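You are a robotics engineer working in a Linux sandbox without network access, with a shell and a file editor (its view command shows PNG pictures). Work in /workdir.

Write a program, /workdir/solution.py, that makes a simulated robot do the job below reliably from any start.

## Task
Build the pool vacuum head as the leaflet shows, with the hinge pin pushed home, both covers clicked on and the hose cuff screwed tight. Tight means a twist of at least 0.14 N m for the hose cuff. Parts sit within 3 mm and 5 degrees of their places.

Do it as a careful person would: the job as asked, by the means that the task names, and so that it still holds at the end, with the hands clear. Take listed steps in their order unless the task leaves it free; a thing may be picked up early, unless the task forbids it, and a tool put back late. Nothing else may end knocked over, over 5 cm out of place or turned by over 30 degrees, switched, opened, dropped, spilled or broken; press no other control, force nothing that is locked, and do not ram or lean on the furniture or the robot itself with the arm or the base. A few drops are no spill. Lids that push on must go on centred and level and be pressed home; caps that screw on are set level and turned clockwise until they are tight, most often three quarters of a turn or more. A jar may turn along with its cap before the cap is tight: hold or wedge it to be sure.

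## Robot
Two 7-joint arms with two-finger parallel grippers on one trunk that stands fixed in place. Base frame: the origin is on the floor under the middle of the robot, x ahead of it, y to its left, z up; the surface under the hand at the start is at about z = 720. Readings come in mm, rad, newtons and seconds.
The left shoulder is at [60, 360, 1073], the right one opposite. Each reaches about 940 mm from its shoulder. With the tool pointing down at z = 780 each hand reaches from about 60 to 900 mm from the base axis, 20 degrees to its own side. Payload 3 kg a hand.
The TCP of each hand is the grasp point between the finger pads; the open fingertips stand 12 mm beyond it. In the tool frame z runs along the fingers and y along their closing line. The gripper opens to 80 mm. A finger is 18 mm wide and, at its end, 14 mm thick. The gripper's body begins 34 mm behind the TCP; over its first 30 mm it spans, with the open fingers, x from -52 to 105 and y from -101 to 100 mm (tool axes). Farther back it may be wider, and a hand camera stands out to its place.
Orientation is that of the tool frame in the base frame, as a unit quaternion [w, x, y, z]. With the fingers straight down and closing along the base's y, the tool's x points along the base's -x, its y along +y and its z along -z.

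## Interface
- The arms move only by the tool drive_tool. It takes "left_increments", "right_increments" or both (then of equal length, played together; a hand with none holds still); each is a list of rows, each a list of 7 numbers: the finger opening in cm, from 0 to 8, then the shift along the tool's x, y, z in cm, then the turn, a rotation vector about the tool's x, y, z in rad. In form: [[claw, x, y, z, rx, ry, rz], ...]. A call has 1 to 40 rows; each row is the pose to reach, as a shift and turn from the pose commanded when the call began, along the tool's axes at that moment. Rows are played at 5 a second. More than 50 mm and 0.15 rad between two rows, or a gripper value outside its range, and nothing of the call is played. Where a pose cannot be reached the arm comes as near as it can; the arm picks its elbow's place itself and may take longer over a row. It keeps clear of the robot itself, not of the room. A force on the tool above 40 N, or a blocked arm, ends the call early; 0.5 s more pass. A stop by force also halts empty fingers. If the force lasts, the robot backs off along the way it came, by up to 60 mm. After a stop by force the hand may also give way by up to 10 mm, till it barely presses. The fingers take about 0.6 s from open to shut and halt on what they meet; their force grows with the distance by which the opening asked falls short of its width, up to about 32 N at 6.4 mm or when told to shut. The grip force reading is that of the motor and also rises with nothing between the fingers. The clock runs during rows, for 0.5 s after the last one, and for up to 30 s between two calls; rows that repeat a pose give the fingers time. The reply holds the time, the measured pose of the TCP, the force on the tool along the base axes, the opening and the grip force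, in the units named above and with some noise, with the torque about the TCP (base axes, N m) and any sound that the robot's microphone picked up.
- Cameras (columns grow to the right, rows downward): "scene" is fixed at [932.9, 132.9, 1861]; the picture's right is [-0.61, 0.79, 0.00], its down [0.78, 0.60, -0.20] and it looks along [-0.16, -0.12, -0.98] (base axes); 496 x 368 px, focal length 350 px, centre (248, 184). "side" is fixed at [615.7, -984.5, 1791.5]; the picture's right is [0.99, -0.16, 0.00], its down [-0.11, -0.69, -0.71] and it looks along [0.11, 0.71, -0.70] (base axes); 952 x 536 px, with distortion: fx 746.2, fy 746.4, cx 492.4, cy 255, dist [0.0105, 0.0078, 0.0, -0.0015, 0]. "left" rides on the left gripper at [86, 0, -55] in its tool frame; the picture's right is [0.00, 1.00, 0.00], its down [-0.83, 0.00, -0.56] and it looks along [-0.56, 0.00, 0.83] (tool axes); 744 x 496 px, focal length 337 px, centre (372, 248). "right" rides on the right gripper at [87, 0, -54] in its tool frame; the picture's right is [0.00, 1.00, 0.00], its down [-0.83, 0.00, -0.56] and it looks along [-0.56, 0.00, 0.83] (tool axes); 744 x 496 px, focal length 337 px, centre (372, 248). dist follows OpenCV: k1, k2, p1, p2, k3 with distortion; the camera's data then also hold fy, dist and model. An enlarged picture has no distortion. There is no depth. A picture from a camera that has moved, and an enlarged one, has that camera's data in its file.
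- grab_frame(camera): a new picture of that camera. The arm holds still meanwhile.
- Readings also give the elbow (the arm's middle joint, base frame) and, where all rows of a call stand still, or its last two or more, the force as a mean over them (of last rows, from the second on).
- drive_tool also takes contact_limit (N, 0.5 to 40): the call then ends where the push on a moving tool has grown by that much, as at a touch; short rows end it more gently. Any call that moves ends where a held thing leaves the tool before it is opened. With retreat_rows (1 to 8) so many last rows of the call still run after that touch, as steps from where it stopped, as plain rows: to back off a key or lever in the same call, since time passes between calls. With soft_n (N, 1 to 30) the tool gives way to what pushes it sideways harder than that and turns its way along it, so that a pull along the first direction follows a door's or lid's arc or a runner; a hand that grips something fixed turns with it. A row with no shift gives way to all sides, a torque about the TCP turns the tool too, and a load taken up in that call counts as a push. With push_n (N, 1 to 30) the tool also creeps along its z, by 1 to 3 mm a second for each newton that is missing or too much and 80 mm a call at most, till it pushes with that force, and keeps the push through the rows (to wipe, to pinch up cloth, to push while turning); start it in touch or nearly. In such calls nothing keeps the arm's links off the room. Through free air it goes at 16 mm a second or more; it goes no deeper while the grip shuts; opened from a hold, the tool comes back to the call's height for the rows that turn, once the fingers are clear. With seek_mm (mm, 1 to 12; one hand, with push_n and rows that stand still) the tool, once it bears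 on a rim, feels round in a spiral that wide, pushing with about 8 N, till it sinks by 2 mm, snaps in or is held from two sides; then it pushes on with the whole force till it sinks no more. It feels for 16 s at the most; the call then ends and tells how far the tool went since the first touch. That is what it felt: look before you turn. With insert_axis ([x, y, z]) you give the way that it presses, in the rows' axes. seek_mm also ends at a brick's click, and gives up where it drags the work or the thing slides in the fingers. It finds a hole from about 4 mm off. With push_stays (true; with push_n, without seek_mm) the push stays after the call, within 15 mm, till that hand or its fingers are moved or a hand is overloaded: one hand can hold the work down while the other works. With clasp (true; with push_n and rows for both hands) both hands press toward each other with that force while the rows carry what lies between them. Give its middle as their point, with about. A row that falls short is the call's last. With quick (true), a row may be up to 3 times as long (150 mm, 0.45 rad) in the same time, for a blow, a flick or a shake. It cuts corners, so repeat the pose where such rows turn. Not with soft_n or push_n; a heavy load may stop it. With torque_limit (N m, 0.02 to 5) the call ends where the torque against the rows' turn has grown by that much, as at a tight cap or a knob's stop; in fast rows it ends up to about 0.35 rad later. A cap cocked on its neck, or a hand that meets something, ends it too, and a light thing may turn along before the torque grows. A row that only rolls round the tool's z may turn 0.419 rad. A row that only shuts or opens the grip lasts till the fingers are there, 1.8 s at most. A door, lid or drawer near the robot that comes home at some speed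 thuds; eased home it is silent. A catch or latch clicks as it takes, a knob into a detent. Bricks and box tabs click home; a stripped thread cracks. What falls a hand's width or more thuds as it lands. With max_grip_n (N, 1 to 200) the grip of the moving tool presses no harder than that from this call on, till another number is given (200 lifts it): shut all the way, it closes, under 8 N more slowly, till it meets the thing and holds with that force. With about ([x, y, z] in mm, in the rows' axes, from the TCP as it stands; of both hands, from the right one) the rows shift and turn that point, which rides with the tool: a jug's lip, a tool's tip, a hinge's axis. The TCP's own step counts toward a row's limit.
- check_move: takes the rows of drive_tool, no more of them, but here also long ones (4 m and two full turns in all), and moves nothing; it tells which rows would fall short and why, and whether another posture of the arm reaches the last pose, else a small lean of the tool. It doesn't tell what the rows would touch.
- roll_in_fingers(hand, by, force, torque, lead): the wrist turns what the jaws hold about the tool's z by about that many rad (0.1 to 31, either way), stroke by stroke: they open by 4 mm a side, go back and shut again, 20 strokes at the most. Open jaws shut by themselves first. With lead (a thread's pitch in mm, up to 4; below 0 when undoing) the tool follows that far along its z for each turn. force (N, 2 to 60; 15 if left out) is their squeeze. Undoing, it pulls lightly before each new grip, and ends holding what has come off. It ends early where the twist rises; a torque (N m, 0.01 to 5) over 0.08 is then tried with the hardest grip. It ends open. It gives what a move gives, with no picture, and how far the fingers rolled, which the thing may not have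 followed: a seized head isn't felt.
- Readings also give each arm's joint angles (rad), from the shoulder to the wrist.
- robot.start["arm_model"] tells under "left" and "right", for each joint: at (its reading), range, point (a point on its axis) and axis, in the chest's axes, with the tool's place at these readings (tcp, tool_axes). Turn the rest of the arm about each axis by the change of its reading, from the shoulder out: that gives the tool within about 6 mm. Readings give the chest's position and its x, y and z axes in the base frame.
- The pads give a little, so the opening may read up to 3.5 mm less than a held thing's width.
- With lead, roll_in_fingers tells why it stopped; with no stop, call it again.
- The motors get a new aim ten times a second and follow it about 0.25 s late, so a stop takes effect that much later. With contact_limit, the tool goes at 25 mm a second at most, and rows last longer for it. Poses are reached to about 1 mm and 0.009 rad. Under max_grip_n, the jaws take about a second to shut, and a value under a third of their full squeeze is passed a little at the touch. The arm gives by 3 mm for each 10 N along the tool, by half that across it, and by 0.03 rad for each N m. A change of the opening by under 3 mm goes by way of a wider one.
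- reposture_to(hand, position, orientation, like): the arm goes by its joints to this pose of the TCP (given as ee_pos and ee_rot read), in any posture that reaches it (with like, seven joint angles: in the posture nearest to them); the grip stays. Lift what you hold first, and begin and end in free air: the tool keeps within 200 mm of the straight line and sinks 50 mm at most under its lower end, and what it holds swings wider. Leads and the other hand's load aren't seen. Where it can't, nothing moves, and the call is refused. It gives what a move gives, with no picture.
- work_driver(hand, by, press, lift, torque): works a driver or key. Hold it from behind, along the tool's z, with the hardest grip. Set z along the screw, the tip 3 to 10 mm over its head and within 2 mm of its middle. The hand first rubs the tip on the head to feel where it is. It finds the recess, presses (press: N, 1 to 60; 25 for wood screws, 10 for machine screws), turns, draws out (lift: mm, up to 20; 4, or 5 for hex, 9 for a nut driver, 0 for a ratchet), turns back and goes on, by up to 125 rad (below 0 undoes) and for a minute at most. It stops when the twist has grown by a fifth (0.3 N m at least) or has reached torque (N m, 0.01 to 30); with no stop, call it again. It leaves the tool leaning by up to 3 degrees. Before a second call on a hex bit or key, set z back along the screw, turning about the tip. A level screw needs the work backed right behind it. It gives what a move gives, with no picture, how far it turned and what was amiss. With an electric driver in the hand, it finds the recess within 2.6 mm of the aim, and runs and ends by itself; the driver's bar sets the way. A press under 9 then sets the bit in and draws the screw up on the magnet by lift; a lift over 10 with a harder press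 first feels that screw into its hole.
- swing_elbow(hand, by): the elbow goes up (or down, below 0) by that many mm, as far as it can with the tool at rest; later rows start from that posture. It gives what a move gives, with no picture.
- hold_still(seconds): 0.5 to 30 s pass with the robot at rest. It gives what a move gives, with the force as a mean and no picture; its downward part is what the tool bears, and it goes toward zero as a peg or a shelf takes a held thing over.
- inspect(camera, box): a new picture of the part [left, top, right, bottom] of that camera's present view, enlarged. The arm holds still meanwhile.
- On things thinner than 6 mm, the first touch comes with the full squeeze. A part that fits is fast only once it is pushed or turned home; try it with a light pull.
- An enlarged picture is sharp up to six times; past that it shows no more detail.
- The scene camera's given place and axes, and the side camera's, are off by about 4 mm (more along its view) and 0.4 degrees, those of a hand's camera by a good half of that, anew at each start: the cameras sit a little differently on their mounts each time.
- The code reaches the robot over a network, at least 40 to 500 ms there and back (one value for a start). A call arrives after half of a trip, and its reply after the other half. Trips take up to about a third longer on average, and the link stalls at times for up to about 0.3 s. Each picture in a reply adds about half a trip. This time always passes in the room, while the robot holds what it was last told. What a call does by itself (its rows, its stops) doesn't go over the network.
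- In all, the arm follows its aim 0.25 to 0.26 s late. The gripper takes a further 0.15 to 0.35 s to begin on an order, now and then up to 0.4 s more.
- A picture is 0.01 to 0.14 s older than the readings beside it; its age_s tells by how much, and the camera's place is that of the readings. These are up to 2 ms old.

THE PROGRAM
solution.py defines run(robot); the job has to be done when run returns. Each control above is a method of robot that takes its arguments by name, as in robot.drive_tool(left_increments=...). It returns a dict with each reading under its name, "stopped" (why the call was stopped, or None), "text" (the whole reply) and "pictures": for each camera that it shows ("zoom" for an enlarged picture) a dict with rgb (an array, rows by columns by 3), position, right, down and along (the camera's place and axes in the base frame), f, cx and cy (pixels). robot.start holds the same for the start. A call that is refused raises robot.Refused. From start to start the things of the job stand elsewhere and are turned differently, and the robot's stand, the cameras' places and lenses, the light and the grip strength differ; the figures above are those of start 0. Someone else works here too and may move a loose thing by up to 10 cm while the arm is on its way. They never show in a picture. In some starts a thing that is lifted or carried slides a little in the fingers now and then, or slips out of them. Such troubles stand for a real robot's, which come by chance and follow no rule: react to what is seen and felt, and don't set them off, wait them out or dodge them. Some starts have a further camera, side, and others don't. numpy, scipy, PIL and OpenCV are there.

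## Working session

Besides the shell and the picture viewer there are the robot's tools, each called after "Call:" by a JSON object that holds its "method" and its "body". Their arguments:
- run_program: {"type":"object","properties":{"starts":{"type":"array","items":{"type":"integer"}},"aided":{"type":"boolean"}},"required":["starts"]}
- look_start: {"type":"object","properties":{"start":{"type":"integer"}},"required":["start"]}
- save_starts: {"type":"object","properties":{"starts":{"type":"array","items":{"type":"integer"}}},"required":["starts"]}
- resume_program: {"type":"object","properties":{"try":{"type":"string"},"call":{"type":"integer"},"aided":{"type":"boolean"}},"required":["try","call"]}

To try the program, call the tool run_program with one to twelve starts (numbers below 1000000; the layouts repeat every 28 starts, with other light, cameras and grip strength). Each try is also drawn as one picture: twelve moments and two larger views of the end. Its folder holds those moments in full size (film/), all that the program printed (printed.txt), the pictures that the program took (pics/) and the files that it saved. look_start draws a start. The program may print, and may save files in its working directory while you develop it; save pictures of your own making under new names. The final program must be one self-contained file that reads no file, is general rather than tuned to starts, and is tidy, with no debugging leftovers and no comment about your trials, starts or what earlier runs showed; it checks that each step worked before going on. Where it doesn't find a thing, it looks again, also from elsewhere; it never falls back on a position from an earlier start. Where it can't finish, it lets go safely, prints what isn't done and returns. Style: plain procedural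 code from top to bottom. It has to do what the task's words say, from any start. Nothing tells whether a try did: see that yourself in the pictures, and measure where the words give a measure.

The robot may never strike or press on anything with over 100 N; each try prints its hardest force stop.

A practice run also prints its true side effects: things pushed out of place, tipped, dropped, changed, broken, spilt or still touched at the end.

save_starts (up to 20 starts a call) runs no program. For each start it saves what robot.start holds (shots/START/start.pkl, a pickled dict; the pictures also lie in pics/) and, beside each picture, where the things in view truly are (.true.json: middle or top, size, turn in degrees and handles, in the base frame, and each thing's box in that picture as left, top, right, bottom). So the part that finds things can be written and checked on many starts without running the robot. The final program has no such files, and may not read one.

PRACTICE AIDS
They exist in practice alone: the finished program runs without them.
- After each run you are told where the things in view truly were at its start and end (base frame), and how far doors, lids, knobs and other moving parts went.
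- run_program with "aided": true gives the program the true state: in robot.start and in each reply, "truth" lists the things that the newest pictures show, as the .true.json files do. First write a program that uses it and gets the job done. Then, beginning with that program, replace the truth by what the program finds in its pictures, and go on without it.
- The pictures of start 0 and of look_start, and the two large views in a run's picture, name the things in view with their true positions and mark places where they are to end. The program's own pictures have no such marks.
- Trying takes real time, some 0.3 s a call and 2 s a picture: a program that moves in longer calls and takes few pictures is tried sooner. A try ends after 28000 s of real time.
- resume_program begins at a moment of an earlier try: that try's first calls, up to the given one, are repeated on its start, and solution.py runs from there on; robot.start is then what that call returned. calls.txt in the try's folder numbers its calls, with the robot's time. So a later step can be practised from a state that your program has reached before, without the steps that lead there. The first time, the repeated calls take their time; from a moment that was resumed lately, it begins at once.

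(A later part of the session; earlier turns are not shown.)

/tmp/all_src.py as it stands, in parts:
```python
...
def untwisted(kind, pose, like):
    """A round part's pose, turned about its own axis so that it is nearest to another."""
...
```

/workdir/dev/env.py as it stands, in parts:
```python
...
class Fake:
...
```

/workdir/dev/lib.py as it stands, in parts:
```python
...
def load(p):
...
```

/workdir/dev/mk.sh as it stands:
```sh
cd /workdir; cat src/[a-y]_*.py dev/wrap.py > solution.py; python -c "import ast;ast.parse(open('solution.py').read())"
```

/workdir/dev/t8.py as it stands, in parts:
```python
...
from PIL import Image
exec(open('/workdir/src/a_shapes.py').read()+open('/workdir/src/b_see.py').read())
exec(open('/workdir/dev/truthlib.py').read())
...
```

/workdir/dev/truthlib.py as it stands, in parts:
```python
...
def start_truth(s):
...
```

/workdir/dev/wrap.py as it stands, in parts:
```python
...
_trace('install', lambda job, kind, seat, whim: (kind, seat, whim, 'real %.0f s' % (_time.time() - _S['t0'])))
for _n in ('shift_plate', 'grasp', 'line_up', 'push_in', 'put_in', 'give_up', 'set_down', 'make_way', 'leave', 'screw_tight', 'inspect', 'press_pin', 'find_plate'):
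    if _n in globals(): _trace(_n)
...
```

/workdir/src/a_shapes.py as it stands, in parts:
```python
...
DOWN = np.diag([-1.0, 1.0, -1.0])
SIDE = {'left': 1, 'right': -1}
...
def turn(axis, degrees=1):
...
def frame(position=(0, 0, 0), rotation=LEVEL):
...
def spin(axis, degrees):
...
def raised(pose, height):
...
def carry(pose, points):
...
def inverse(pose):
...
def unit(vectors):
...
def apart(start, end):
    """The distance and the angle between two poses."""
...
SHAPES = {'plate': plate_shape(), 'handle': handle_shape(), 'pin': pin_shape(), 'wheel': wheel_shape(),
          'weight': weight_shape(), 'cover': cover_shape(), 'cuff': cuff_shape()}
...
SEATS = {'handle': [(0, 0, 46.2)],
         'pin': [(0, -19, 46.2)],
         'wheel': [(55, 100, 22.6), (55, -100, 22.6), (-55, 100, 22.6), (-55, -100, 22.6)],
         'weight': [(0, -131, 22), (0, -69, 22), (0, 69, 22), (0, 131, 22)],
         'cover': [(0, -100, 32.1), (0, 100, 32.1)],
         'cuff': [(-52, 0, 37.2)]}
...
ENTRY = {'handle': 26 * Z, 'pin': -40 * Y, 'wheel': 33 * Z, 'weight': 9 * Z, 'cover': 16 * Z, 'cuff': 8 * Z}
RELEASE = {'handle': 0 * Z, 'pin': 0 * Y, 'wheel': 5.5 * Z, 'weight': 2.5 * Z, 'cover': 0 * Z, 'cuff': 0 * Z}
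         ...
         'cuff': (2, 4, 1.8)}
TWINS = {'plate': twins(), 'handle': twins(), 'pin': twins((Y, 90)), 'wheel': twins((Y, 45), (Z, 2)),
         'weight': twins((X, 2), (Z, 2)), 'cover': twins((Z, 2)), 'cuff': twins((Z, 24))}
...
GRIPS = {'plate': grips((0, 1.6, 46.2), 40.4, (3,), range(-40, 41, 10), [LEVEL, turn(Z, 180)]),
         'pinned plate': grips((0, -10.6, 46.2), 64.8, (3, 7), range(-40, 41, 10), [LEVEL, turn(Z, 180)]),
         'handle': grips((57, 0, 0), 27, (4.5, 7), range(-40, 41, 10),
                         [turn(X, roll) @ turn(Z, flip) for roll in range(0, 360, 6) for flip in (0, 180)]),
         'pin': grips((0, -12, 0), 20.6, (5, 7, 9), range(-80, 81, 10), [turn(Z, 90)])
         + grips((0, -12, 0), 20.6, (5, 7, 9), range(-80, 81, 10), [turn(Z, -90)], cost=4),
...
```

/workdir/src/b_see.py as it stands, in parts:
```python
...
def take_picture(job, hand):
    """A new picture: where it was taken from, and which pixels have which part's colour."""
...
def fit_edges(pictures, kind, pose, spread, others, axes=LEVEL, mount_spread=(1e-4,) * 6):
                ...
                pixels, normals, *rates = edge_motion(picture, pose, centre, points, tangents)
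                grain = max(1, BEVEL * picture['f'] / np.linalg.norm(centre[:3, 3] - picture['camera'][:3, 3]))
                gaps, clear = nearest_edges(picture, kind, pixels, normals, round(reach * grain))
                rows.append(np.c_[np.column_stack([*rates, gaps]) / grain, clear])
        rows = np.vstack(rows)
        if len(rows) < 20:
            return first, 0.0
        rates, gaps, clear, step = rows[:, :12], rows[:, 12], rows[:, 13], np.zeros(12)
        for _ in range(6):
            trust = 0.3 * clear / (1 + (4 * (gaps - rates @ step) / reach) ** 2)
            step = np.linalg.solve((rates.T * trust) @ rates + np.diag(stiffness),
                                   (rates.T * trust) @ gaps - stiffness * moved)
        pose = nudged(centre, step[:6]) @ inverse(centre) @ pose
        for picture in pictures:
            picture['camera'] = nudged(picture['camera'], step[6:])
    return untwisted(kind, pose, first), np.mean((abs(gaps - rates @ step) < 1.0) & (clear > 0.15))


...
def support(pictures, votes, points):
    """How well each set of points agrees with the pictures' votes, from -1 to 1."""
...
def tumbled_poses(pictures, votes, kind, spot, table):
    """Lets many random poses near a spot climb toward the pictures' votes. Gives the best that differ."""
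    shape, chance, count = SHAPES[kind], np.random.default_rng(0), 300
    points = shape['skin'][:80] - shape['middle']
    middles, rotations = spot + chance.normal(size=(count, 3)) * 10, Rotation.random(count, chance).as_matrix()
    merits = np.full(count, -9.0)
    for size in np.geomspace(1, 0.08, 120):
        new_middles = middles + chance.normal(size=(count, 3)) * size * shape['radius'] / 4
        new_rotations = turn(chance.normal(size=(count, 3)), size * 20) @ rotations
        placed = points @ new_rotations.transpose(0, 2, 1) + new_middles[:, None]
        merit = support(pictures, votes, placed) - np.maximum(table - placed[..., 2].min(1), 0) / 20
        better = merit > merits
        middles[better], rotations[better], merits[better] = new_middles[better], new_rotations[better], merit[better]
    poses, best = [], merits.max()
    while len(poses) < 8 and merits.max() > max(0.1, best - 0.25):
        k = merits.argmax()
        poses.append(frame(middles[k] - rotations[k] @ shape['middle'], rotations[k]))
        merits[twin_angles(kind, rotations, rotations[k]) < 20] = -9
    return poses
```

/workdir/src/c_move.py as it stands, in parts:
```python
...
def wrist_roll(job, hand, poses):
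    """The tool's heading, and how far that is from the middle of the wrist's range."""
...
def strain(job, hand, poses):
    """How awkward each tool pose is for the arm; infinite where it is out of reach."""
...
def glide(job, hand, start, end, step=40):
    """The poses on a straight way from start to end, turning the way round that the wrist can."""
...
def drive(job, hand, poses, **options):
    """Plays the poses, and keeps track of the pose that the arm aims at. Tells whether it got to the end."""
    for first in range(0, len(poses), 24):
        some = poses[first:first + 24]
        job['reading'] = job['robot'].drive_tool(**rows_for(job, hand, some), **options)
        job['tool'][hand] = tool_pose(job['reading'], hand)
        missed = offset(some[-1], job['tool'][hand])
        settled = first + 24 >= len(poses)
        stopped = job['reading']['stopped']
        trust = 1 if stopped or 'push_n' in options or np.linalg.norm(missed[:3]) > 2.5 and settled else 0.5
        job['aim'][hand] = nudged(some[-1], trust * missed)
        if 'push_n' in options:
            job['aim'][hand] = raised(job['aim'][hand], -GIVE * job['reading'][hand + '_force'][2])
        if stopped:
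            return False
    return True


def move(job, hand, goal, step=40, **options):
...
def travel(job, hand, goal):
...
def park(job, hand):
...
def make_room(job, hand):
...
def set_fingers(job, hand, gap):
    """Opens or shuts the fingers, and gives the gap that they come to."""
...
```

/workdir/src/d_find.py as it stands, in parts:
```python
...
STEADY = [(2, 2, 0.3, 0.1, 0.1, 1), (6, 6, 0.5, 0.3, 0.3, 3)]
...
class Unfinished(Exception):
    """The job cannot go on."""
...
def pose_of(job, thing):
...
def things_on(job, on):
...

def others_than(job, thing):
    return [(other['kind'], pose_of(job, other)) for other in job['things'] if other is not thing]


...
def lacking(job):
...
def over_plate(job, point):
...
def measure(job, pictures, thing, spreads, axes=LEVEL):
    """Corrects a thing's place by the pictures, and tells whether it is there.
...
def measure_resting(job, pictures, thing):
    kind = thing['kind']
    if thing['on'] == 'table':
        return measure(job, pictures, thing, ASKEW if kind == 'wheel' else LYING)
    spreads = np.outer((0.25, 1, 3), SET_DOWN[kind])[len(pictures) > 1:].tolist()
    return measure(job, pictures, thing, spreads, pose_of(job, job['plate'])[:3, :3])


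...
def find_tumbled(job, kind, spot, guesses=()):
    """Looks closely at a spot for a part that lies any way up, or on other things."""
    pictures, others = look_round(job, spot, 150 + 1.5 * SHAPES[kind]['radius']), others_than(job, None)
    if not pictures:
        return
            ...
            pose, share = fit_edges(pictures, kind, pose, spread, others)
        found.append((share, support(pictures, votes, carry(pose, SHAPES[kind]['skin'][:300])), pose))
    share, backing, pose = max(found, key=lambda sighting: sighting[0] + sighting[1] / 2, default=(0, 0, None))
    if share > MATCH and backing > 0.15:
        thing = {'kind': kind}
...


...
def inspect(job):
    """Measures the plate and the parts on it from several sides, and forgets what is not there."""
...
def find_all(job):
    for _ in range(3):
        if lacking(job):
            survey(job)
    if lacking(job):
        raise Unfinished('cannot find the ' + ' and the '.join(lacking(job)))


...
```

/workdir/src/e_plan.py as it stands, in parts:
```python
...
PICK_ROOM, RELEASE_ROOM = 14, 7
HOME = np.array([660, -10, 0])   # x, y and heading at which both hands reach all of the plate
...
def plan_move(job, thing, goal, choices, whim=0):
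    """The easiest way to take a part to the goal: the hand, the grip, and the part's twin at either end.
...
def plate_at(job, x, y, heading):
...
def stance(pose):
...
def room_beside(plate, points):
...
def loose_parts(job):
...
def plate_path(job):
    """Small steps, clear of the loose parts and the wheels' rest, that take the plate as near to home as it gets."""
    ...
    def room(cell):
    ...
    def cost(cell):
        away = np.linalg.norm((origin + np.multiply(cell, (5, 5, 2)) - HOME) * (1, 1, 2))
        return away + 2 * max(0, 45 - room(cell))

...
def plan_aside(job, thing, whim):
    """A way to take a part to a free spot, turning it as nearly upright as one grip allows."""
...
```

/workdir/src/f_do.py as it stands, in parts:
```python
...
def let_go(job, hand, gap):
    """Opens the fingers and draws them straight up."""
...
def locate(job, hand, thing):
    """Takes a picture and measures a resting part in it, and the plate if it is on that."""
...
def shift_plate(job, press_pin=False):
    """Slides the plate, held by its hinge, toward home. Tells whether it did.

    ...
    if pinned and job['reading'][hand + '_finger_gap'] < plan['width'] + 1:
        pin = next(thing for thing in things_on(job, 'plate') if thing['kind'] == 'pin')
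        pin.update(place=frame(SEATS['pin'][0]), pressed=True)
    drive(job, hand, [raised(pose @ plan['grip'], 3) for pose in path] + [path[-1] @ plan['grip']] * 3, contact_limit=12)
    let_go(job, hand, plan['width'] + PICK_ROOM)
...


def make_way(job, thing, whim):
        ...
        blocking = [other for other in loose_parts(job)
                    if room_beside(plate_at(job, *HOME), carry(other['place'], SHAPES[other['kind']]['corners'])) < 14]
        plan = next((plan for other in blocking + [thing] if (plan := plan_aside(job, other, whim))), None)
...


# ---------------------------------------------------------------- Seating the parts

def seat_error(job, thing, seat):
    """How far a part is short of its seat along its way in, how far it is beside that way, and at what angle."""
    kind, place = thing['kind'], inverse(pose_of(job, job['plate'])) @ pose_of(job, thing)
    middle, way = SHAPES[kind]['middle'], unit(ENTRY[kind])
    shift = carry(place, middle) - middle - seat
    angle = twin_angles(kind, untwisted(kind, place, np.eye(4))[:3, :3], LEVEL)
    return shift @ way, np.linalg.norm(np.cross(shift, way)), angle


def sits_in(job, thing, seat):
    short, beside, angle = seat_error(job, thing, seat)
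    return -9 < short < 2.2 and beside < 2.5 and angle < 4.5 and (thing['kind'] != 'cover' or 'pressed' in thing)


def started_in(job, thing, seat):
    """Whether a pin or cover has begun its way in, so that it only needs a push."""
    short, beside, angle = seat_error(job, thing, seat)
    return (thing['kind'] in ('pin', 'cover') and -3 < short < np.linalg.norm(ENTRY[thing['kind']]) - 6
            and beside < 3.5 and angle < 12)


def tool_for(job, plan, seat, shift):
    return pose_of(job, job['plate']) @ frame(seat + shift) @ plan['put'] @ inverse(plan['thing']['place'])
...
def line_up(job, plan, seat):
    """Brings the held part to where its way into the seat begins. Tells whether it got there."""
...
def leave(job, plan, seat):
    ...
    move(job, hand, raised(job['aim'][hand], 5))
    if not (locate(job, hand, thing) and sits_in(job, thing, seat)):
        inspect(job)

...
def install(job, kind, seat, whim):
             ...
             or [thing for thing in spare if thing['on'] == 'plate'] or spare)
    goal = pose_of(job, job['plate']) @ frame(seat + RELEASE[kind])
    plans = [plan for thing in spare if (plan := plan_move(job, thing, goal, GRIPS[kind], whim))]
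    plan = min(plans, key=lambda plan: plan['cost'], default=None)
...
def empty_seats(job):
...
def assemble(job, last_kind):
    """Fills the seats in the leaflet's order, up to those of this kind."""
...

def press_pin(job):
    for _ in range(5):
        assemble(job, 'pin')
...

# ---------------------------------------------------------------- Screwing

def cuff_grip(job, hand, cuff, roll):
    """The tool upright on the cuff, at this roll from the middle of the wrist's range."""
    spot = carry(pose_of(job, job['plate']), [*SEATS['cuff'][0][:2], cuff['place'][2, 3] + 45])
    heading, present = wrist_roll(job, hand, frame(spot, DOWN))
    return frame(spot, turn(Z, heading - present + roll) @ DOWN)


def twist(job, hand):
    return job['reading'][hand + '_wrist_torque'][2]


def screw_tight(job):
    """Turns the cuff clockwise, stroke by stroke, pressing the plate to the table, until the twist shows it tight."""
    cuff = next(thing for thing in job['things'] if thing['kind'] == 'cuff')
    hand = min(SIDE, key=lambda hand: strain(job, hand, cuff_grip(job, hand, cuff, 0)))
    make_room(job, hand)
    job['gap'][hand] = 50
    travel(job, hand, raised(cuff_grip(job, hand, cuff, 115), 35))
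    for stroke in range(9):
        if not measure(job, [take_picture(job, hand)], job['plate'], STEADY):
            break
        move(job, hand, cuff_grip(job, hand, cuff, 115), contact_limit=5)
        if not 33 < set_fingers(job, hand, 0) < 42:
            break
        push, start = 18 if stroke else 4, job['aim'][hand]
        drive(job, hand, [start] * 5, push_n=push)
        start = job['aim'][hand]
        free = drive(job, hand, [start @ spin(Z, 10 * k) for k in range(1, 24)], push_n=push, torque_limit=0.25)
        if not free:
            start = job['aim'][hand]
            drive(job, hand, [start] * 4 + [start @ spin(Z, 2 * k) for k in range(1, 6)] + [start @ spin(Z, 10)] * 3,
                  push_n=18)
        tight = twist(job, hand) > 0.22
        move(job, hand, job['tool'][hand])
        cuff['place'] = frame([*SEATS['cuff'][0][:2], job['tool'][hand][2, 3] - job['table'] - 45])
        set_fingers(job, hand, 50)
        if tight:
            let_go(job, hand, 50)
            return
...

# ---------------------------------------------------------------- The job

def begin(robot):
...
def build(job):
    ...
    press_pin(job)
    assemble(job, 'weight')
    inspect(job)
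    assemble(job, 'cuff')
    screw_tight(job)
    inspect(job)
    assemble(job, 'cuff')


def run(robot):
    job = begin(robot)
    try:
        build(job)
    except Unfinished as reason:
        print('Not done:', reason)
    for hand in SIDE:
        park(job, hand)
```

```bash
cd /workdir && cat > /tmp/ed1.py <<'EOF'
import re
def sub(f, old, new, count=1):
    s = open('/workdir/src/' + f).read()
    assert s.count(old) >= 1, (f, old)
    assert count != 1 or s.count(old) == 1, (f, old, s.count(old))
    open('/workdir/src/' + f, 'w').write(s.replace(old, new))
def cut(f, start, end, new):
    s = open('/workdir/src/' + f).read()
    i = s.index(start); j = s.index(end, i + 1) if end else len(s)
    open('/workdir/src/' + f, 'w').write(s[:i] + new + s[j:])
EOF
cat > /tmp/e.py <<'EOF'
exec(open('/tmp/ed1.py').read())
sub('e_plan.py', "return away + 2 * max(0, 45 - room(cell))", "return away + 2 * max(0, 45 - room(cell)) + 30 * max(0, 30 - room(cell))")
sub('b_see.py', """        placed = points @ new_rotations.transpose(0, 2, 1) + new_middles[:, None]
        merit = support(pictures, votes, placed) - np.maximum(table - placed[..., 2].min(1), 0) / 20
""", """        placed = points @ new_rotations.transpose(0, 2, 1) + new_middles[:, None]
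        lowest = new_middles[:, 2] + (new_rotations[:, 2] @ (shape['corners'] - shape['middle']).T).min(1)
        merit = support(pictures, votes, placed) - np.maximum(table - lowest, 0) / 20
""")
sub('d_find.py', """        found.append((share, support(pictures, votes, carry(pose, SHAPES[kind]['skin'][:300])), pose))
""", """        lowest = carry(pose, SHAPES[kind]['corners'])[:, 2].min() - job['table']
        if -3 < lowest < (70 if over_plate(job, pose[:3, 3]) else 25):
            found.append((share, support(pictures, votes, carry(pose, SHAPES[kind]['skin'][:300])), pose))
""")
sub('c_move.py', """        some = poses[first:first + 24]
        job['reading']""", """        some = glide(job, hand, job['aim'][hand], poses[first], 48) + poses[first + 1:first + 24]
        job['reading']""")
cut('f_do.py', "def seat_error", "def tool_for", '''def seat_error(job, thing, seat):
    """How far a part is short of its seat, on the whole and at its worst corner, and how far beside its way in."""
    kind, place = thing['kind'], inverse(pose_of(job, job['plate'])) @ pose_of(job, thing)
    place = min(place @ TWINS[kind], key=lambda twin: apart(twin, np.eye(4))[1])
    points, way = np.vstack([SHAPES[kind]['middle'], SHAPES[kind]['corners']]), unit(ENTRY[kind])
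    shifts = carry(place, points) - points - seat
    beside = np.linalg.norm(np.cross(shifts[0], way)) if apart(place, np.eye(4))[1] < 15 else np.inf
    return shifts[0] @ way, (shifts @ way).max(), beside


def sits_in(job, thing, seat):
    short, proud, beside = seat_error(job, thing, seat)
    return -10 < short < 2.8 and proud < 4.2 and beside < 3 and (thing['kind'] not in PRESSED or 'pressed' in thing)


def started_in(job, thing, seat):
    """Whether a pin or cover has begun its way in, so that it only needs a push."""
    short, _, beside = seat_error(job, thing, seat)
    return thing['kind'] in PRESSED and -3 < short < np.linalg.norm(ENTRY[thing['kind']]) - 6 and beside < 3.5


''')
sub('a_shapes.py', "TWINS = {", "PRESSED = ('pin', 'cover')\nTWINS = {")
sub('f_do.py', """    for _ in range(3):
        if not line_up(job, plan, seat):
            return False
""", """    for miss in MISSES:
        if not line_up(job, plan, seat + np.cross(unit(ENTRY[kind]), miss)):
            return False
""")
sub('f_do.py', """# ---------------------------------------------------------------- Seating the parts

""", """# ---------------------------------------------------------------- Seating the parts

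MISSES = 0.7 * np.array([(0, 0, 0), (0, 0, 0), (1, 1, 1), (-1, -1, -1), (1, -1, -1), (-1, 1, 1)])   # aims to try in turn


""")
sub('f_do.py', """    goal = pose_of(job, job['plate']) @ frame(seat + RELEASE[kind])
""", """    if kind == 'pin' and started_in(job, spare[0], seat) and seat_error(job, spare[0], seat)[0] < 6:
        if shift_plate(job, press_pin=True):
            return
    goal = pose_of(job, job['plate']) @ frame(seat + RELEASE[kind])
""")
sub('f_do.py', "    if not (locate(job, hand, thing) and sits_in(job, thing, seat)):\n",
 "    if not (locate(job, hand, thing) and (sits_in(job, thing, seat) or started_in(job, thing, seat))):\n")
cut('f_do.py', "def press_pin", "# ---------------------------------------------------------------- The job", '''# ---------------------------------------------------------------- Screwing

def cuff_grip(job, hand, roll):
    """The tool upright on the cuff, at this roll from the middle of the wrist's range."""
    spot = carry(pose_of(job, job['plate']), SEATS['cuff'][0] + 41 * Z)
    heading, present = wrist_roll(job, hand, frame(spot, DOWN))
    return frame(spot, turn(Z, heading - present + roll) @ DOWN)


def screw_stroke(job, hand, push):
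    """Turns the gripped cuff clockwise while pressing the plate to the table. Gives the twist at the end."""
    drive(job, hand, [job['aim'][hand]] * 5, push_n=push)
    start = job['aim'][hand]
    if not drive(job, hand, [start @ spin(Z, 10 * k) for k in range(1, 24)], push_n=push, torque_limit=0.25):
        start = job['aim'][hand]
        drive(job, hand, [start @ spin(Z, angle) for angle in (0, 0, 0, 0, 2, 4, 6, 8, 10, 10, 10, 10)], push_n=18)
    twist = job['reading'][hand + '_wrist_torque'][2]
    move(job, hand, job['tool'][hand])
    return twist


def screw_tight(job):
    """Screws the cuff on, stroke by stroke. Tells whether the twist shows it tight."""
    shift_plate(job, only_if_far=True)
    hand, tight = min(SIDE, key=lambda hand: strain(job, hand, cuff_grip(job, hand, 0))), False
    make_room(job, hand)
    job['gap'][hand] = 50
    travel(job, hand, raised(cuff_grip(job, hand, 115), 40))
    for stroke in range(9):
        if not (measure(job, [take_picture(job, hand)], job['plate'], STEADY)
                and move(job, hand, cuff_grip(job, hand, 115), contact_limit=5)
                and 33 < set_fingers(job, hand, 0) < 42):
            break
        tight = screw_stroke(job, hand, 18 if stroke else 4) > 0.22
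        set_fingers(job, hand, 50)
        if tight:
            break
        move(job, hand, cuff_grip(job, hand, 115))
    let_go(job, hand, 50)
    cuff = next(thing for thing in job['things'] if thing['kind'] == 'cuff')
    cuff['place'] = frame(SEATS['cuff'][0] - (THREAD if tight else THREAD / 2) * Z)
    return tight


''')
sub('f_do.py', """    shift_plate(job, only_if_far=True)
    hand, tight""", """    hand, tight""")
sub('a_shapes.py', "PRESSED = (", "THREAD = 7   # how far the cuff sinks as it is screwed on\nPRESSED = (")
cut('f_do.py', "    press_pin(job)\n", None, '''    assemble(job, 'weight')
    inspect(job)
    tight = False
    for _ in range(5):
        assemble(job, 'cuff')
        if min(strain(job, hand, cuff_grip(job, hand, 0)) for hand in SIDE) > 2 and not tight:
            shift_plate(job)
            assemble(job, 'cuff')
        tight = tight or screw_tight(job)
        inspect(job)
        if tight and not lacking(job) and not empty_seats(job):
            return
    raise Unfinished('the last look does not show every part in its seat' if tight else 'the cuff is not tight')


def run(robot):
    job = begin(robot)
    try:
        build(job)
    except (Unfinished, robot.Refused) as reason:
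        print('Not done:', reason)
        for hand in SIDE:
            if job['gap'][hand] == 0:
                move(job, hand, raised(job['aim'][hand], job['table'] - job['aim'][hand][2, 3]), contact_limit=4)
                let_go(job, hand, job['reading'][hand + '_finger_gap'] + PICK_ROOM)
    for hand in SIDE:
        park(job, hand)
''')
EOF
python /tmp/e.py && cat > dev/plan_all.py <<'EOF'
exec(open('/workdir/dev/env.py').read())
# planner over the 28 true layouts
for s in (map(int,sys.argv[1:]) if sys.argv[1:] else range(28)):
    st=pickle.load(open(f'shots/{s}/start.pkl','rb')); job=begin(Fake(st)); t0=time.time()
    for k,T in start_truth(s):
        th=job['plate'] if k=='plate' else {'kind':k}
        th.update(on='table',place=T); job['things'].append(th)
    if lacking(job): print(s,'lacking',lacking(job)); continue
    job['rest'] = [(thing['kind'], thing['place']) for thing in job['things'] if thing['kind'] == 'wheel']
    out=[]
    def shift(key,force=False):
        path=plate_path(job); p=(len(path)>3 or force) and plan_move(job,job['plate'],path[-1],GRIPS[key])
        out.append('P%s%s'%(stance(path[-1]).round().astype(int).tolist(),p and '%s%.0f'%(p['hand'][0],p['cost'])))
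        if p: job['plate']['place']=path[-1]
        return bool(p)
    shift('plate')
    for kind,seats in SEATS.items():
        out.append('|'+kind[:2])
        for seat in seats:
            for attempt in range(6):
                spare=[t for t in job['things'] if t['kind']==kind and t['on']=='table']
                goal=job['plate']['place']@frame(seat+RELEASE[kind])
                plans=[p for t in spare if (p:=plan_move(job,t,goal,GRIPS[kind]))]
                if plans: break
                if not shift('plate' if kind in('handle','pin') else 'pinned plate'):
                    blocking = [other for other in loose_parts(job) if room_beside(plate_at(job, *HOME), carry(other['place'], SHAPES[other['kind']]['corners'])) < 30]
                    p = next((p for other in blocking + spare[:1] if (p := plan_aside(job, other, 0))), None)
                    out.append('ASIDE:%s'%(p and p['thing']['kind']))
                    if not p: break
                    p['thing']['place']=p['goal']
            if not plans: out.append('NONE'); spare[0].update(on='plate',place=frame(seat)); continue
            p=min(plans,key=lambda p:p['cost']); p['thing'].update(on='plate',place=frame(seat)); out.append('%s%.0f'%(p['hand'][0],p['cost']))
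        if kind=='pin': shift('pinned plate',True)
    print(s,' '.join(out),'%.0fs'%(time.time()-t0),flush=True)
EOF
(python dev/plan_all.py $(seq 0 2 27) > /tmp/pa0.txt 2>&1 &  python dev/plan_all.py $(seq 1 2 27) > /tmp/pa1.txt 2>&1; wait); sort -n /tmp/pa0.txt /tmp/pa1.txt
```

```text
0 P[631, 37, 11]l2 |ha r5 |pi r4 P[661, -8, -1]r1 |wh r7 r6 r7 r7 |we l5 l6 l3 l4 |co l1 l4 |cu r0 12s
1 P[659, 9, 3]l2 |ha r1 |pi r6 P[659, -11, -1]r1 |wh r7 r7 r8 r9 |we l5 l6 l3 l3 |co l1 l27 |cu r0 10s
2 P[648, 38, 11]l2 |ha r4 |pi r4 P[658, -12, 1]r1 |wh r7 r6 r6 r6 |we l5 l6 l4 l4 |co l1 l1 |cu r0 12s
3 P[651, 31, 7]l1 |ha r1 |pi r4 P[661, -9, -1]r1 |wh r7 r6 r7 r7 |we l5 l6 l3 l3 |co l1 l6 |cu r0 12s
4 P[658, 11, 6]l1 |ha r3 |pi r5 P[658, -9, 0]r1 |wh r7 r6 r7 r6 |we l5 l6 l3 l3 |co l1 l4 |cu r0 11s
5 P[667, 39, -6]l1 |ha r2 |pi r4 P[662, -11, 0]l1 |wh r7 r6 r7 r6 |we l6 l6 l3 l3 |co l1 l1 |cu r0 10s
6 P[636, 54, 15]l2 |ha r3 |pi r6 P[661, -11, -1]r1 |wh r8 r8 r10 r16 |we l6 l6 l3 l3 |co l1 l1 |cu r0 11s
7 P[664, 20, 6]l2 |ha r2 |pi r8 P[659, -10, 0]r1 |wh r7 r6 r7 r6 |we l5 l6 l4 l3 |co l1 l1 |cu r0 11s
8 P[723, 37, -19]l1 |ha l3 |pi r6 P[658, -13, -1]l1 |wh r7 r6 r7 r6 |we l5 l6 l3 l3 |co l1 l1 |cu r0 13s
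9 P[663, 18, -2]l1 |ha r6 |pi r7 P[658, -7, 0]l1 |wh r7 r6 r7 r7 |we l5 l6 l3 l3 |co l2 l2 |cu r0 12s
10 P[752, 67, -10]l2 |ha P[752, 67, -10]False ASIDE:handle r15 |pi r4 P[662, 12, 4]l1 |wh r8 r6 r6 r6 |we l5 l6 l3 l4 |co l1 l1 |cu r0 18s
11 P[672, 51, -7]l2 |ha l3 |pi r6 P[662, -9, -1]l1 |wh r8 r7 r7 r8 |we l5 l6 l6 l3 |co l1 l2 |cu r0 10s
12 P[654, 50, 2]l1 |ha r2 |pi r4 P[659, 0, 4]r1 |wh r7 r6 r7 r8 |we l5 l6 l3 l3 |co l1 l2 |cu r0 14s
13 P[659, -2, 1]l3 |ha r5 |pi r4 P[659, -7, -1]r1 |wh r8 r7 r9 r11 |we l5 l6 l3 l3 |co l1 l2 |cu r0 11s
14 P[666, 35, -51]l2 |ha r4 |pi r5 P[661, -10, -1]l1 |wh r7 r6 r7 r7 |we l5 l6 l3 l3 |co l1 l2 |cu r0 15s
15 P[662, 35, -6]l1 |ha r2 |pi r6 P[662, -10, 0]l1 |wh r8 r7 r7 r7 |we l6 l6 l3 l3 |co l1 l1 |cu r0 9s
16 P[651, 25, 9]l1 |ha r1 |pi r4 P[661, -10, 1]r1 |wh r8 r8 r10 P[661, -10, 1]False ASIDE:wheel r6 |we l5 l6 l3 l3 |co l1 l1 |cu r0 9s
17 P[659, 31, 0]l3 |ha r2 |pi r5 P[659, -9, 0]l1 |wh r7 r6 r7 r7 |we l5 l6 l3 l4 |co l1 l2 |cu r0 9s
18 P[665, 14, -4]l1 |ha r2 |pi r7 P[660, -6, 0]l1 |wh r7 r6 r7 r7 |we l5 l6 l3 l3 |co l2 l3 |cu r0 11s
19 P[730, 10, -17]l2 |ha r5 |pi r4 P[665, -40, 3]l1 |wh r7 r6 r7 r8 |we r4 l6 l3 l3 |co l2 l1 |cu r0 13s
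20 P[640, 43, 50]l4 |ha r1 |pi r6 P[660, -12, 0]r1 |wh r7 r6 r7 r7 |we l5 l6 l3 l4 |co l1 l3 |cu r0 12s
21 P[666, 33, -3]l2 |ha r2 |pi r5 P[661, -7, 1]l1 |wh r7 r6 r7 r7 |we l5 l6 l6 l3 |co l1 l9 |cu r0 11s
22 P[652, 15, 8]r2 |ha r3 |pi r6 P[662, -10, 0]r1 |wh r7 r6 r7 r6 |we l5 l6 l3 l3 |co l3 l3 |cu r0 10s
23 P[666, 48, -2]l2 |ha r3 |pi r8 P[661, -7, 0]l1 |wh r7 r6 r7 r7 |we l5 l6 l3 l3 |co l1 l3 |cu r0 12s
24 P[668, 46, -7]l2 |ha r6 |pi r4 P[658, -9, -1]l1 |wh r7 r7 r7 r7 |we l5 l6 l3 l4 |co l1 l2 |cu r0 13s
25 P[660, 20, -2]l1 |ha r2 |pi r6 P[655, -10, -2]l1 |wh r7 r6 r6 r6 |we l4 l6 l3 l3 |co l1 l1 |cu r0 11s
26 P[714, 20, -37]l1 |ha r6 |pi r6 P[659, -40, 1]l1 |wh r6 r6 r7 r6 |we r5 l6 l3 l3 |co l2 l1 |cu r0 11s
27 P[649, 49, 7]l2 |ha r4 |pi r5 P[659, -11, 1]r1 |wh r7 r6 r6 r7 |we l6 l6 l4 l4 |co l2 l5 |cu r0 11s
```

```bash
cd /workdir && cat > /tmp/e.py <<'EOF'
exec(open('/tmp/ed1.py').read())
sub('f_do.py', """    kind, place = thing['kind'], inverse(pose_of(job, job['plate'])) @ pose_of(job, thing)
    place = min(place @ TWINS[kind], key=lambda twin: apart(twin, np.eye(4))[1])
""", """    kind = thing['kind']
    alike = inverse(pose_of(job, job['plate'])) @ pose_of(job, thing) @ TWINS[kind]
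    place = untwisted(kind, alike[np.einsum('kii->k', alike).argmax()], np.eye(4))
""")
sub('f_do.py', "SHAPES[other['kind']]['corners'])) < 14]", "SHAPES[other['kind']]['corners'])) < 30]")
sub('f_do.py', """    hand, tight = min(SIDE, key=lambda hand: strain(job, hand, cuff_grip(job, hand, 0))), False
""", """    hand, tight = min(SIDE, key=lambda hand: strain(job, hand, cuff_grip(job, hand, 0))), False
    if strain(job, hand, cuff_grip(job, hand, 0)) > 1 and shift_plate(job):
        return False
""")
sub('f_do.py', """    cuff = next(thing for thing in job['things'] if thing['kind'] == 'cuff')
    cuff['place'] = frame(SEATS['cuff'][0] - (THREAD if tight else THREAD / 2) * Z)
""", """    one_of(job, 'cuff')['place'] = frame(SEATS['cuff'][0] - (THREAD if tight else THREAD / 2) * Z)
""")
sub('f_do.py', """        pin = next(thing for thing in things_on(job, 'plate') if thing['kind'] == 'pin')
        pin.update(place=frame(SEATS['pin'][0]), pressed=True)
""", """        one_of(job, 'pin').update(on='plate', place=frame(SEATS['pin'][0]), pressed=True)
""")
sub('d_find.py', "def others_than(", """def one_of(job, kind):
    return next(thing for thing in job['things'] if thing['kind'] == kind)


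def others_than(""")
cut('f_do.py', "    for _ in range(5):\n        assemble(job, 'cuff')", "    raise Unfinished('the last look", """    for _ in range(6):
        assemble(job, 'cuff')
        tight = tight or screw_tight(job)
        inspect(job)
        if not lacking(job) and not empty_seats(job):
            tight = tight and seat_error(job, one_of(job, 'cuff'), SEATS['cuff'][0])[0] < -THREAD / 2
            if tight:
                return
""")
EOF
python /tmp/e.py && sed -i "s/'inspect', 'press_pin', 'find_plate'/'inspect', 'find_plate'/" dev/wrap.py && sh dev/mk.sh && cat > dev/brief.sh <<'EOF'
# brief.sh RUN: the unusual lines of a log
grep -v "^ *c[0-9]" /workdir/runs/$1/log.txt | grep -v " OK share\|True$\|^ *> \(line_up\|push_in\|put_in\|grasp\|leave\|find_plate\|set_down\|shift_plate\)\|None$\|FAIL share 0.00\|^ *plan \|calibrate" | cut -c1-${2:-170}
EOF
```

```text
(no output)
```

Call:
{"method": "run_program", "body": {"starts": [0,10,1,6], "aided": true}}

```text
start 0: the program ran to its end; ended at 931 s after 484 calls; force stops 0; side effects: none; picture: runs/023_start0/film.png
truly, at the start (base frame, mm): vacuum head plate middle [746.0, 52.0, 749.0], turned -75.0 degrees; pole handle middle [704.0, -162.0, 733.0], turned -80.0 degrees; hinge pin middle [592.0, -199.0, 730.0], turned -103.0 degrees; vacuum head wheel middle [831.0, -213.0, 748.0], turned -77.0 degrees; ballast weight middle [641.0, 452.0, 728.0], turned -118.0 degrees; vacuum head wheel middle [844.0, -271.0, 748.0], turned -77.0 degrees; ballast weight middle [674.0, 377.0, 728.0], turned -92.0 degrees; vacuum head wheel middle [855.0, -330.0, 748.0], turned -77.0 degrees; ballast weight middle [618.0, 330.0, 728.0], turned -69.0 degrees; vacuum head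 wheel middle [871.0, -388.0, 748.0], turned -77.0 degrees; ballast weight middle [641.0, 261.0, 728.0], turned -62.0 degrees; wheel cover middle [883.0, 405.0, 730.0], turned -93.0 degrees; wheel cover middle [815.0, 290.0, 730.0], turned -90.0 degrees; hose cuff middle [699.0, -285.0, 748.0], turned -81.0 degrees; wheel rest middle [850.0, -301.0, 725.0], turned -77.0 degrees
truly, at the end (base frame, mm): vacuum head plate middle [676.0, -25.0, 749.0], turned -89.0 degrees; pole handle middle [735.0, -24.0, 766.0], turned -90.0 degrees; hinge pin middle [676.0, -40.0, 766.0], turned -89.0 degrees; vacuum head wheel middle [733.0, -125.0, 743.0], turned -89.0 degrees; ballast weight middle [679.0, -157.0, 742.0], turned -89.0 degrees; vacuum head wheel middle [730.0, 75.0, 743.0], turned -89.0 degrees; ballast weight middle [675.0, 44.0, 742.0], turned -89.0 degrees; vacuum head wheel middle [619.0, 73.0, 743.0], turned -89.0 degrees; vacuum head wheel middle [623.0, -126.0, 743.0], turned -89.0 degrees; ballast weight middle [678.0, -95.0, 742.0], turned -89.0 degrees; wheel cover middle [675.0, 75.0, 763.0], turned -89.0 degrees; wheel cover middle [678.0, -125.0, 763.0], turned -89.0 degrees; hose cuff middle [624.0, -26.0, 778.0], turned 130.0 degrees; slotted lateral middle [761.0, -552.0, 734.0], turned -87.0 degrees; slotted lateral middle [751.0, -618.0, 734.0], turned -92.0 degrees
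pictures 136 calls 484 real 1352 failed fits 0 {'drops': 0, 'surveys': 1, 'inspects': 3, 'installs': 15, 'aside': 0, 'pushes': 18}

start 10: the program ran to its end; ended at 1168 s after 583 calls; force stops 0; side effects: none; picture: runs/023_start10/film.png
truly, at the start (base frame, mm): vacuum head plate middle [792.0, 67.0, 749.0], turned -82.0 degrees; pole handle middle [687.0, -140.0, 733.0], turned -91.0 degrees; hinge pin middle [701.0, -324.0, 730.0], turned -93.0 degrees; vacuum head wheel middle [813.0, -193.0, 748.0], turned -74.0 degrees; ballast weight middle [649.0, 441.0, 728.0], turned -91.0 degrees; vacuum head wheel middle [829.0, -251.0, 748.0], turned -74.0 degrees; ballast weight middle [626.0, 378.0, 728.0], turned -73.0 degrees; vacuum head wheel middle [843.0, -309.0, 748.0], turned -74.0 degrees; ballast weight middle [613.0, 206.0, 728.0], turned -78.0 degrees; vacuum head wheel middle [862.0, -366.0, 748.0], turned -74.0 degrees; ballast weight middle [626.0, 271.0, 728.0], turned -120.0 degrees; wheel cover middle [815.0, 456.0, 730.0], turned -106.0 degrees; wheel cover middle [804.0, 309.0, 730.0], turned -97.0 degrees; hose cuff middle [667.0, -195.0, 748.0], turned -88.0 degrees; wheel rest middle [836.0, -280.0, 725.0], turned -74.0 degrees
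truly, at the end (base frame, mm): vacuum head plate middle [670.0, -15.0, 749.0], turned -92.0 degrees; pole handle middle [728.0, -17.0, 766.0], turned -92.0 degrees; hinge pin middle [669.0, -31.0, 765.0], turned -92.0 degrees; vacuum head wheel middle [619.0, 87.0, 743.0], turned -92.0 degrees; ballast weight middle [672.0, 55.0, 742.0], turned -92.0 degrees; vacuum head wheel middle [721.0, -118.0, 743.0], turned -92.0 degrees; ballast weight middle [675.0, 117.0, 742.0], turned -92.0 degrees; vacuum head wheel middle [729.0, 82.0, 743.0], turned -92.0 degrees; ballast weight middle [667.0, -83.0, 742.0], turned -92.0 degrees; vacuum head wheel middle [610.0, -113.0, 743.0], turned -93.0 degrees; ballast weight middle [664.0, -146.0, 742.0], turned -92.0 degrees; wheel cover middle [665.0, -115.0, 763.0], turned -92.0 degrees; wheel cover middle [674.0, 85.0, 763.0], turned -92.0 degrees; hose cuff middle [618.0, -12.0, 778.0], turned 102.0 degrees; slotted lateral middle [761.0, -552.0, 734.0], turned -87.0 degrees; slotted lateral middle [751.0, -618.0, 734.0], turned -92.0 degrees
pictures 179 calls 583 real 1515 failed fits 11 {'drops': 1, 'surveys': 4, 'inspects': 4, 'installs': 22, 'aside': 5, 'pushes': 24}

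start 1: the program ran to its end; ended at 892 s after 442 calls; force stops 0; side effects: none; picture: runs/023_start1/film.png
truly, at the start (base frame, mm): vacuum head plate middle [749.0, 59.0, 749.0], turned -77.0 degrees; pole handle middle [667.0, -205.0, 733.0], turned -83.0 degrees; hinge pin middle [626.0, -296.0, 730.0], turned -73.0 degrees; vacuum head wheel middle [894.0, -220.0, 748.0], turned -107.0 degrees; ballast weight middle [709.0, 498.0, 728.0], turned -94.0 degrees; vacuum head wheel middle [876.0, -277.0, 748.0], turned -107.0 degrees; ballast weight middle [618.0, 398.0, 728.0], turned -113.0 degrees; vacuum head wheel middle [856.0, -334.0, 748.0], turned -107.0 degrees; ballast weight middle [676.0, 321.0, 728.0], turned -58.0 degrees; vacuum head wheel middle [841.0, -392.0, 748.0], turned -107.0 degrees; ballast weight middle [679.0, 259.0, 728.0], turned -90.0 degrees; wheel cover middle [926.0, 435.0, 730.0], turned -116.0 degrees; wheel cover middle [834.0, 290.0, 730.0], turned -90.0 degrees; hose cuff middle [739.0, -290.0, 748.0], turned -93.0 degrees; wheel rest middle [866.0, -305.0, 725.0], turned -107.0 degrees
truly, at the end (base frame, mm): vacuum head plate middle [669.0, -9.0, 749.0], turned -93.0 degrees; pole handle middle [728.0, -12.0, 766.0], turned -93.0 degrees; hinge pin middle [668.0, -23.0, 766.0], turned -92.0 degrees; vacuum head wheel middle [609.0, -107.0, 743.0], turned -93.0 degrees; ballast weight middle [672.0, 61.0, 742.0], turned -93.0 degrees; vacuum head wheel middle [618.0, 94.0, 743.0], turned -93.0 degrees; ballast weight middle [662.0, -140.0, 742.0], turned -93.0 degrees; vacuum head wheel middle [718.0, -111.0, 743.0], turned -93.0 degrees; ballast weight middle [666.0, -78.0, 742.0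], turned -93.0 degrees; vacuum head wheel middle [729.0, 89.0, 743.0], turned -93.0 degrees; wheel cover middle [674.0, 91.0, 763.0], turned -93.0 degrees; wheel cover middle [664.0, -109.0, 763.0], turned -92.0 degrees; hose cuff middle [617.0, -7.0, 778.0], turned 114.0 degrees; slotted lateral middle [761.0, -552.0, 734.0], turned -87.0 degrees; slotted lateral middle [751.0, -618.0, 734.0], turned -92.0 degrees
pictures 139 calls 442 real 1250 failed fits 6 {'drops': 0, 'surveys': 3, 'inspects': 4, 'installs': 17, 'aside': 0, 'pushes': 17}

start 6: the program ran to its end; ended at 1476 s after 633 calls; force stops 0; side effects: none; picture: runs/023_start6/film.png
truly, at the start (base frame, mm): vacuum head plate middle [741.0, 59.0, 749.0], turned -81.0 degrees; pole handle middle [648.0, -169.0, 733.0], turned -67.0 degrees; hinge pin middle [602.0, -309.0, 730.0], turned -65.0 degrees; vacuum head wheel middle [930.0, -213.0, 748.0], turned -114.0 degrees; ballast weight middle [649.0, 430.0, 728.0], turned -75.0 degrees; vacuum head wheel middle [906.0, -268.0, 748.0], turned -114.0 degrees; ballast weight middle [629.0, 384.0, 728.0], turned -80.0 degrees; vacuum head wheel middle [880.0, -322.0, 748.0], turned -114.0 degrees; ballast weight middle [626.0, 326.0, 728.0], turned -94.0 degrees; vacuum head wheel middle [858.0, -378.0, 748.0], turned -114.0 degrees; ballast weight middle [611.0, 279.0, 728.0], turned -90.0 degrees; wheel cover middle [811.0, 455.0, 730.0], turned -103.0 degrees; wheel cover middle [807.0, 296.0, 730.0], turned -90.0 degrees; hose cuff middle [694.0, -256.0, 748.0], turned -106.0 degrees; wheel rest middle [893.0, -295.0, 725.0], turned -114.0 degrees; slotted lateral middle [761.0, -552.0, 734.0], turned -87.0 degrees
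truly, at the end (base frame, mm): vacuum head plate middle [668.0, -13.0, 749.0], turned -90.0 degrees; pole handle middle [727.0, -12.0, 766.0], turned -90.0 degrees; hinge pin middle [668.0, -27.0, 766.0], turned -90.0 degrees; vacuum head wheel middle [613.0, -113.0, 743.0], turned 90.0 degrees; ballast weight middle [669.0, -82.0, 742.0], turned -89.0 degrees; vacuum head wheel middle [613.0, 87.0, 743.0], turned -90.0 degrees; ballast weight middle [667.0, 119.0, 742.0], turned -90.0 degrees; vacuum head wheel middle [723.0, -112.0, 743.0], turned -89.0 degrees; ballast weight middle [667.0, 56.0, 742.0], turned -89.0 degrees; vacuum head wheel middle [723.0, 88.0, 743.0], turned -90.0 degrees; ballast weight middle [668.0, -144.0, 742.0], turned -90.0 degrees; wheel cover middle [668.0, -113.0, 763.0], turned -90.0 degrees; wheel cover middle [668.0, 87.0, 763.0], turned -90.0 degrees; hose cuff middle [616.0, -13.0, 778.0], turned 89.0 degrees; slotted lateral middle [761.0, -555.0, 734.0], turned -83.0 degrees; slotted lateral middle [751.0, -618.0, 734.0], turned -92.0 degrees
pictures 190 calls 633 real 1765 failed fits 25 {'drops': 4, 'surveys': 6, 'inspects': 3, 'installs': 28, 'aside': 10, 'pushes': 15}
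```

```bash
cd /workdir; sh dev/brief.sh 023_start6 200 | grep -v "push_in False" | head -100; grep -h -B1 "left the tool" runs/023_start6/log.txt runs/023_start10/log.txt | cut -c1-100
```

```text
> survey 
< survey lacking [] plate[739  56 754] weight[627 328 728] weight[630 386 728] weight[650 434 728] weight[611 281 728] wheel[ 926 -214  747] cuff[ 692 -257  748] cover[810 297 731] wheel[ 902 -268  74
  p[5] plate table FAIL share 0.44/0.41* col 0.95 moved [ 3.1  1.7  1.   0.4 -0.6  0.2]  true_err [1.8 2.1 1. ]
> survey 
< survey lacking [] weight[627 328 728] weight[630 386 728] weight[650 434 728] weight[611 281 728] wheel[ 938 -222  747] cuff[ 692 -257  748] cover[810 298 731] wheel[ 902 -268  746] wheel[ 876 -322 
< shift_plate False
> install ('handle', (0, 0, 46.2), 0, 'real 203 s')
  < put_in False
  > give_up 
    > survey 
      > find_tumbled handle [ 650.4 -136.8  733.9]
      < find_tumbled True [22, 23, 24] 0.58/0.70*/0.53/0.69/0.56/0.70/0.59/0.59/0.59 [ 591.5 -138.1  735.   -65.2   -0.6    1.1] true_err [-0.  -0.9  1. ] 25s
    < survey lacking [] weight[626 327 728] weight[629 384 728] weight[648 431 728] weight[611 281 728] wheel[ 932 -214  747] cuff[ 693 -256  748] cover[807 297 731] wheel[ 906 -268  747] wheel[ 879 -
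> install ('handle', (0, 0, 46.2), 3, 'real 264 s')
  > make_way 
> install ('handle', (0, 0, 46.2), 6, 'real 309 s')
  > make_way 
    < shift_plate False
      > find_tumbled handle [ 710.8 -421.8  735.5]
      < find_tumbled True [30, 31, 32] 0.80/0.80*/0.71/0.80/0.80/0.63/0.58/0.54/0.57 [ 711.5 -480.5  735.3  100.9  103.5   40. ] true_err [-0.7 -0.   0.7] 21s
> install ('handle', (0, 0, 46.2), 9, 'real 398 s')
  > make_way 
> install ('handle', (0, 0, 46.2), 12, 'real 427 s')
  > make_way 
    < shift_plate False
> survey 
  > find_tumbled handle [ 694.3 -428.4  733.9]
  < find_tumbled True [40, 41, 42] 0.59/0.74*/0.57/0.55/0.67/0.53/0.61/0.50/0.36 [ 651.9 -468.6  734.1  -75.3  -30.7   36.7] true_err [-0.2  0.2  0.3] 25s
< survey lacking [] weight[627 327 728] weight[629 385 728] weight[649 432 728] weight[611 281 728] wheel[ 932 -213  747] cuff[ 694 -256  748] cover[807 297 731] wheel[ 907 -268  747] wheel[ 880 -322 
> install ('handle', (0, 0, 46.2), 15, 'real 488 s')
  > make_way 
    < shift_plate False
      > find_tumbled handle [ 711.9 -421.3  734.7]
      < find_tumbled True [45, 46, 47] 0.73/0.73/0.73/0.56/0.73/0.73*/0.62/0.55/0.59 [ 673.3 -377.8  734.3  -60.8   25.9  -40.7] true_err [-0.   0.2  0.2] 20s
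> install ('handle', (0, 0, 46.2), 18, 'real 539 s')
  > make_way 
    < shift_plate False
      > find_tumbled handle [ 709.8 -421.3  734.6]
      < find_tumbled True [50, 51, 52] 0.80/0.80/0.60/0.80/0.77/0.63/0.80/0.80*/0.60 [ 666.2 -461.8  735.4  -40.5  -15.4   41.6] true_err [-0.3 -0.6  0.8] 22s
> install ('handle', (0, 0, 46.2), 21, 'real 599 s')
  > make_way 
    < shift_plate False
      > find_tumbled handle [ 710.5 -419.3  734.2]
      < find_tumbled True [55, 56, 57] 0.79/0.64/0.60/0.56/0.79/0.57/0.59/0.40/0.79* [ 672.  -463.4  733.7  166.4   68.4    0.5] true_err [-0.4 -0.2  1. ] 19s
> install ('handle', (0, 0, 46.2), 24, 'real 654 s')
  > make_way 
    < shift_plate False
> survey 
  > find_tumbled handle [ 660.3 -500.   733.9]
  < find_tumbled True [62, 63, 64] 0.81/0.59/0.59/0.82*/0.59/0.82/0.63/0.81/0.81 [ 609.9 -468.9  734.   167.1  -47.2   -2.5] true_err [-0.2 -0.5  1.1] 23s
< survey lacking [] weight[626 327 728] weight[629 384 728] weight[648 431 728] weight[611 281 728] wheel[ 932 -213  747] cuff[ 694 -256  748] cover[807 297 731] wheel[ 907 -268  747] wheel[ 880 -322 
> install ('handle', (0, 0, 46.2), 27, 'real 725 s')
  > make_way 
    < shift_plate False
      > find_tumbled handle [ 708.6 -419.4  734.1]
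      < find_tumbled True [67, 68, 69] 0.83*/0.61/0.83/0.83/0.59/0.57/0.59/0.59/0.59 [ 655.8 -394.5  733.9 -156.7   44.2   -6.9] true_err [-0.3 -0.1  0.9] 17s
> install ('handle', (0, 0, 46.2), 30, 'real 772 s')
  > make_way 
    < shift_plate False
      > find_tumbled handle [ 711.9 -419.6  734.1]
      < find_tumbled True [72, 73, 74] 0.80/0.79/0.56/0.79*/0.58/0.56/0.57/0.57/0.80 [ 742.8 -370.4  734.4    8.6  -15.8 -121. ] true_err [-0.  -0.2  0.5] 20s
> install ('handle', (0, 0, 46.2), 33, 'real 817 s')
> install ('pin', (0, -19, 46.2), 0, 'real 874 s')
> install ('pin', (0, -19, 46.2), 3, 'real 950 s')
> install ('pin', (0, -19, 46.2), 6, 'real 982 s')
> install ('pin', (0, -19, 46.2), 9, 'real 1008 s')
> install ('wheel', (55, 100, 22.6), 0, 'real 1039 s')
  < put_in False
  > give_up 
    > survey 
      > find_tumbled wheel [ 856.1 -381.3  747. ]
      < find_tumbled True [106, 107, 108] 0.88*/0.87/0.86/0.33/0.87/0.87/0.29/0.30/0.35 [ 855.7 -381.2  748.4    0.1    0.3  156.4] true_err [-0.3 -0.2  0.4] 16s
      > inspect 
    < survey lacking [] weight[626 327 728] weight[629 384 728] weight[648 431 728] weight[610 280 728] wheel[ 932 -213  747] cuff[ 694 -256  748] cover[806 297 731] wheel[ 907 -268  747] wheel[ 881 -
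> install ('wheel', (55, 100, 22.6), 3, 'real 1097 s')
> install ('wheel', (55, -100, 22.6), 0, 'real 1140 s')
> install ('wheel', (-55, 100, 22.6), 0, 'real 1178 s')
> install ('wheel', (-55, -100, 22.6), 0, 'real 1227 s')
> install ('weight', (0, -131, 22), 0, 'real 1282 s')
> install ('weight', (0, -69, 22), 0, 'real 1326 s')
> install ('weight', (0, 69, 22), 0, 'real 1368 s')
> install ('weight', (0, 131, 22), 0, 'real 1416 s')
> inspect 
> install ('cover', (0, -100, 32.1), 0, 'real 1455 s')
> install ('cover', (0, 100, 32.1), 0, 'real 1483 s')
> install ('cuff', (-52, 0, 37.2), 0, 'real 1507 s')
> screw_tight 
> inspect 
    c51 t162 r 5 [646.7, -167.5, 756.5] gap 25.5 F [-0.2, 0.3, -0.8] Tz -0.04   
    c52 t165 r 12 [671.1, 5.8, 816.3] gap 0.1 F [-0.4, 1.1, -0.1] Tz 0.03  STOP  the held thing left
--
      c118 t360 r 5 [710.9, -424.8, 757.1] gap 25.9 F [-0.6, -0.3, 0.1] Tz 0.01   
      c119 t364 r 21 [708.4, -420.8, 817.9] gap 0.0 F [-0.3, 0.4, 0.6] Tz 0.03  STOP  the held thing
--
      c196 t571 r 3 [706.0, -414.6, 803.7] gap 0.0 F [0.3, 0.0, -0.7] Tz 0.01   
      c197 t572 r 3 [706.0, -414.6, 803.8] gap 0.0 F [-0.2, -0.1, 0.4] Tz -0.03 {'contact_limit': 4}
--
    c338 t875 r 5 [856.0, -375.2, 782.3] gap 19.1 F [0.3, -0.1, -0.7] Tz 0.03   
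    c339 t878 r 19 [824.1, -257.5, 837.3] gap 0.3 F [0.0, 3.5, 0.3] Tz -0.02  STOP  the held thing l
--
    c465 t918 l 5 [707.7, 317.6, 757.4] gap 13.4 F [-0.2, -0.1, -1.7] Tz 0.0   
    c466 t921 l 12 [664.0, 95.8, 815.3] gap 0.0 F [0.4, -1.0, -0.6] Tz 0.0  STOP  the held thing lef
```

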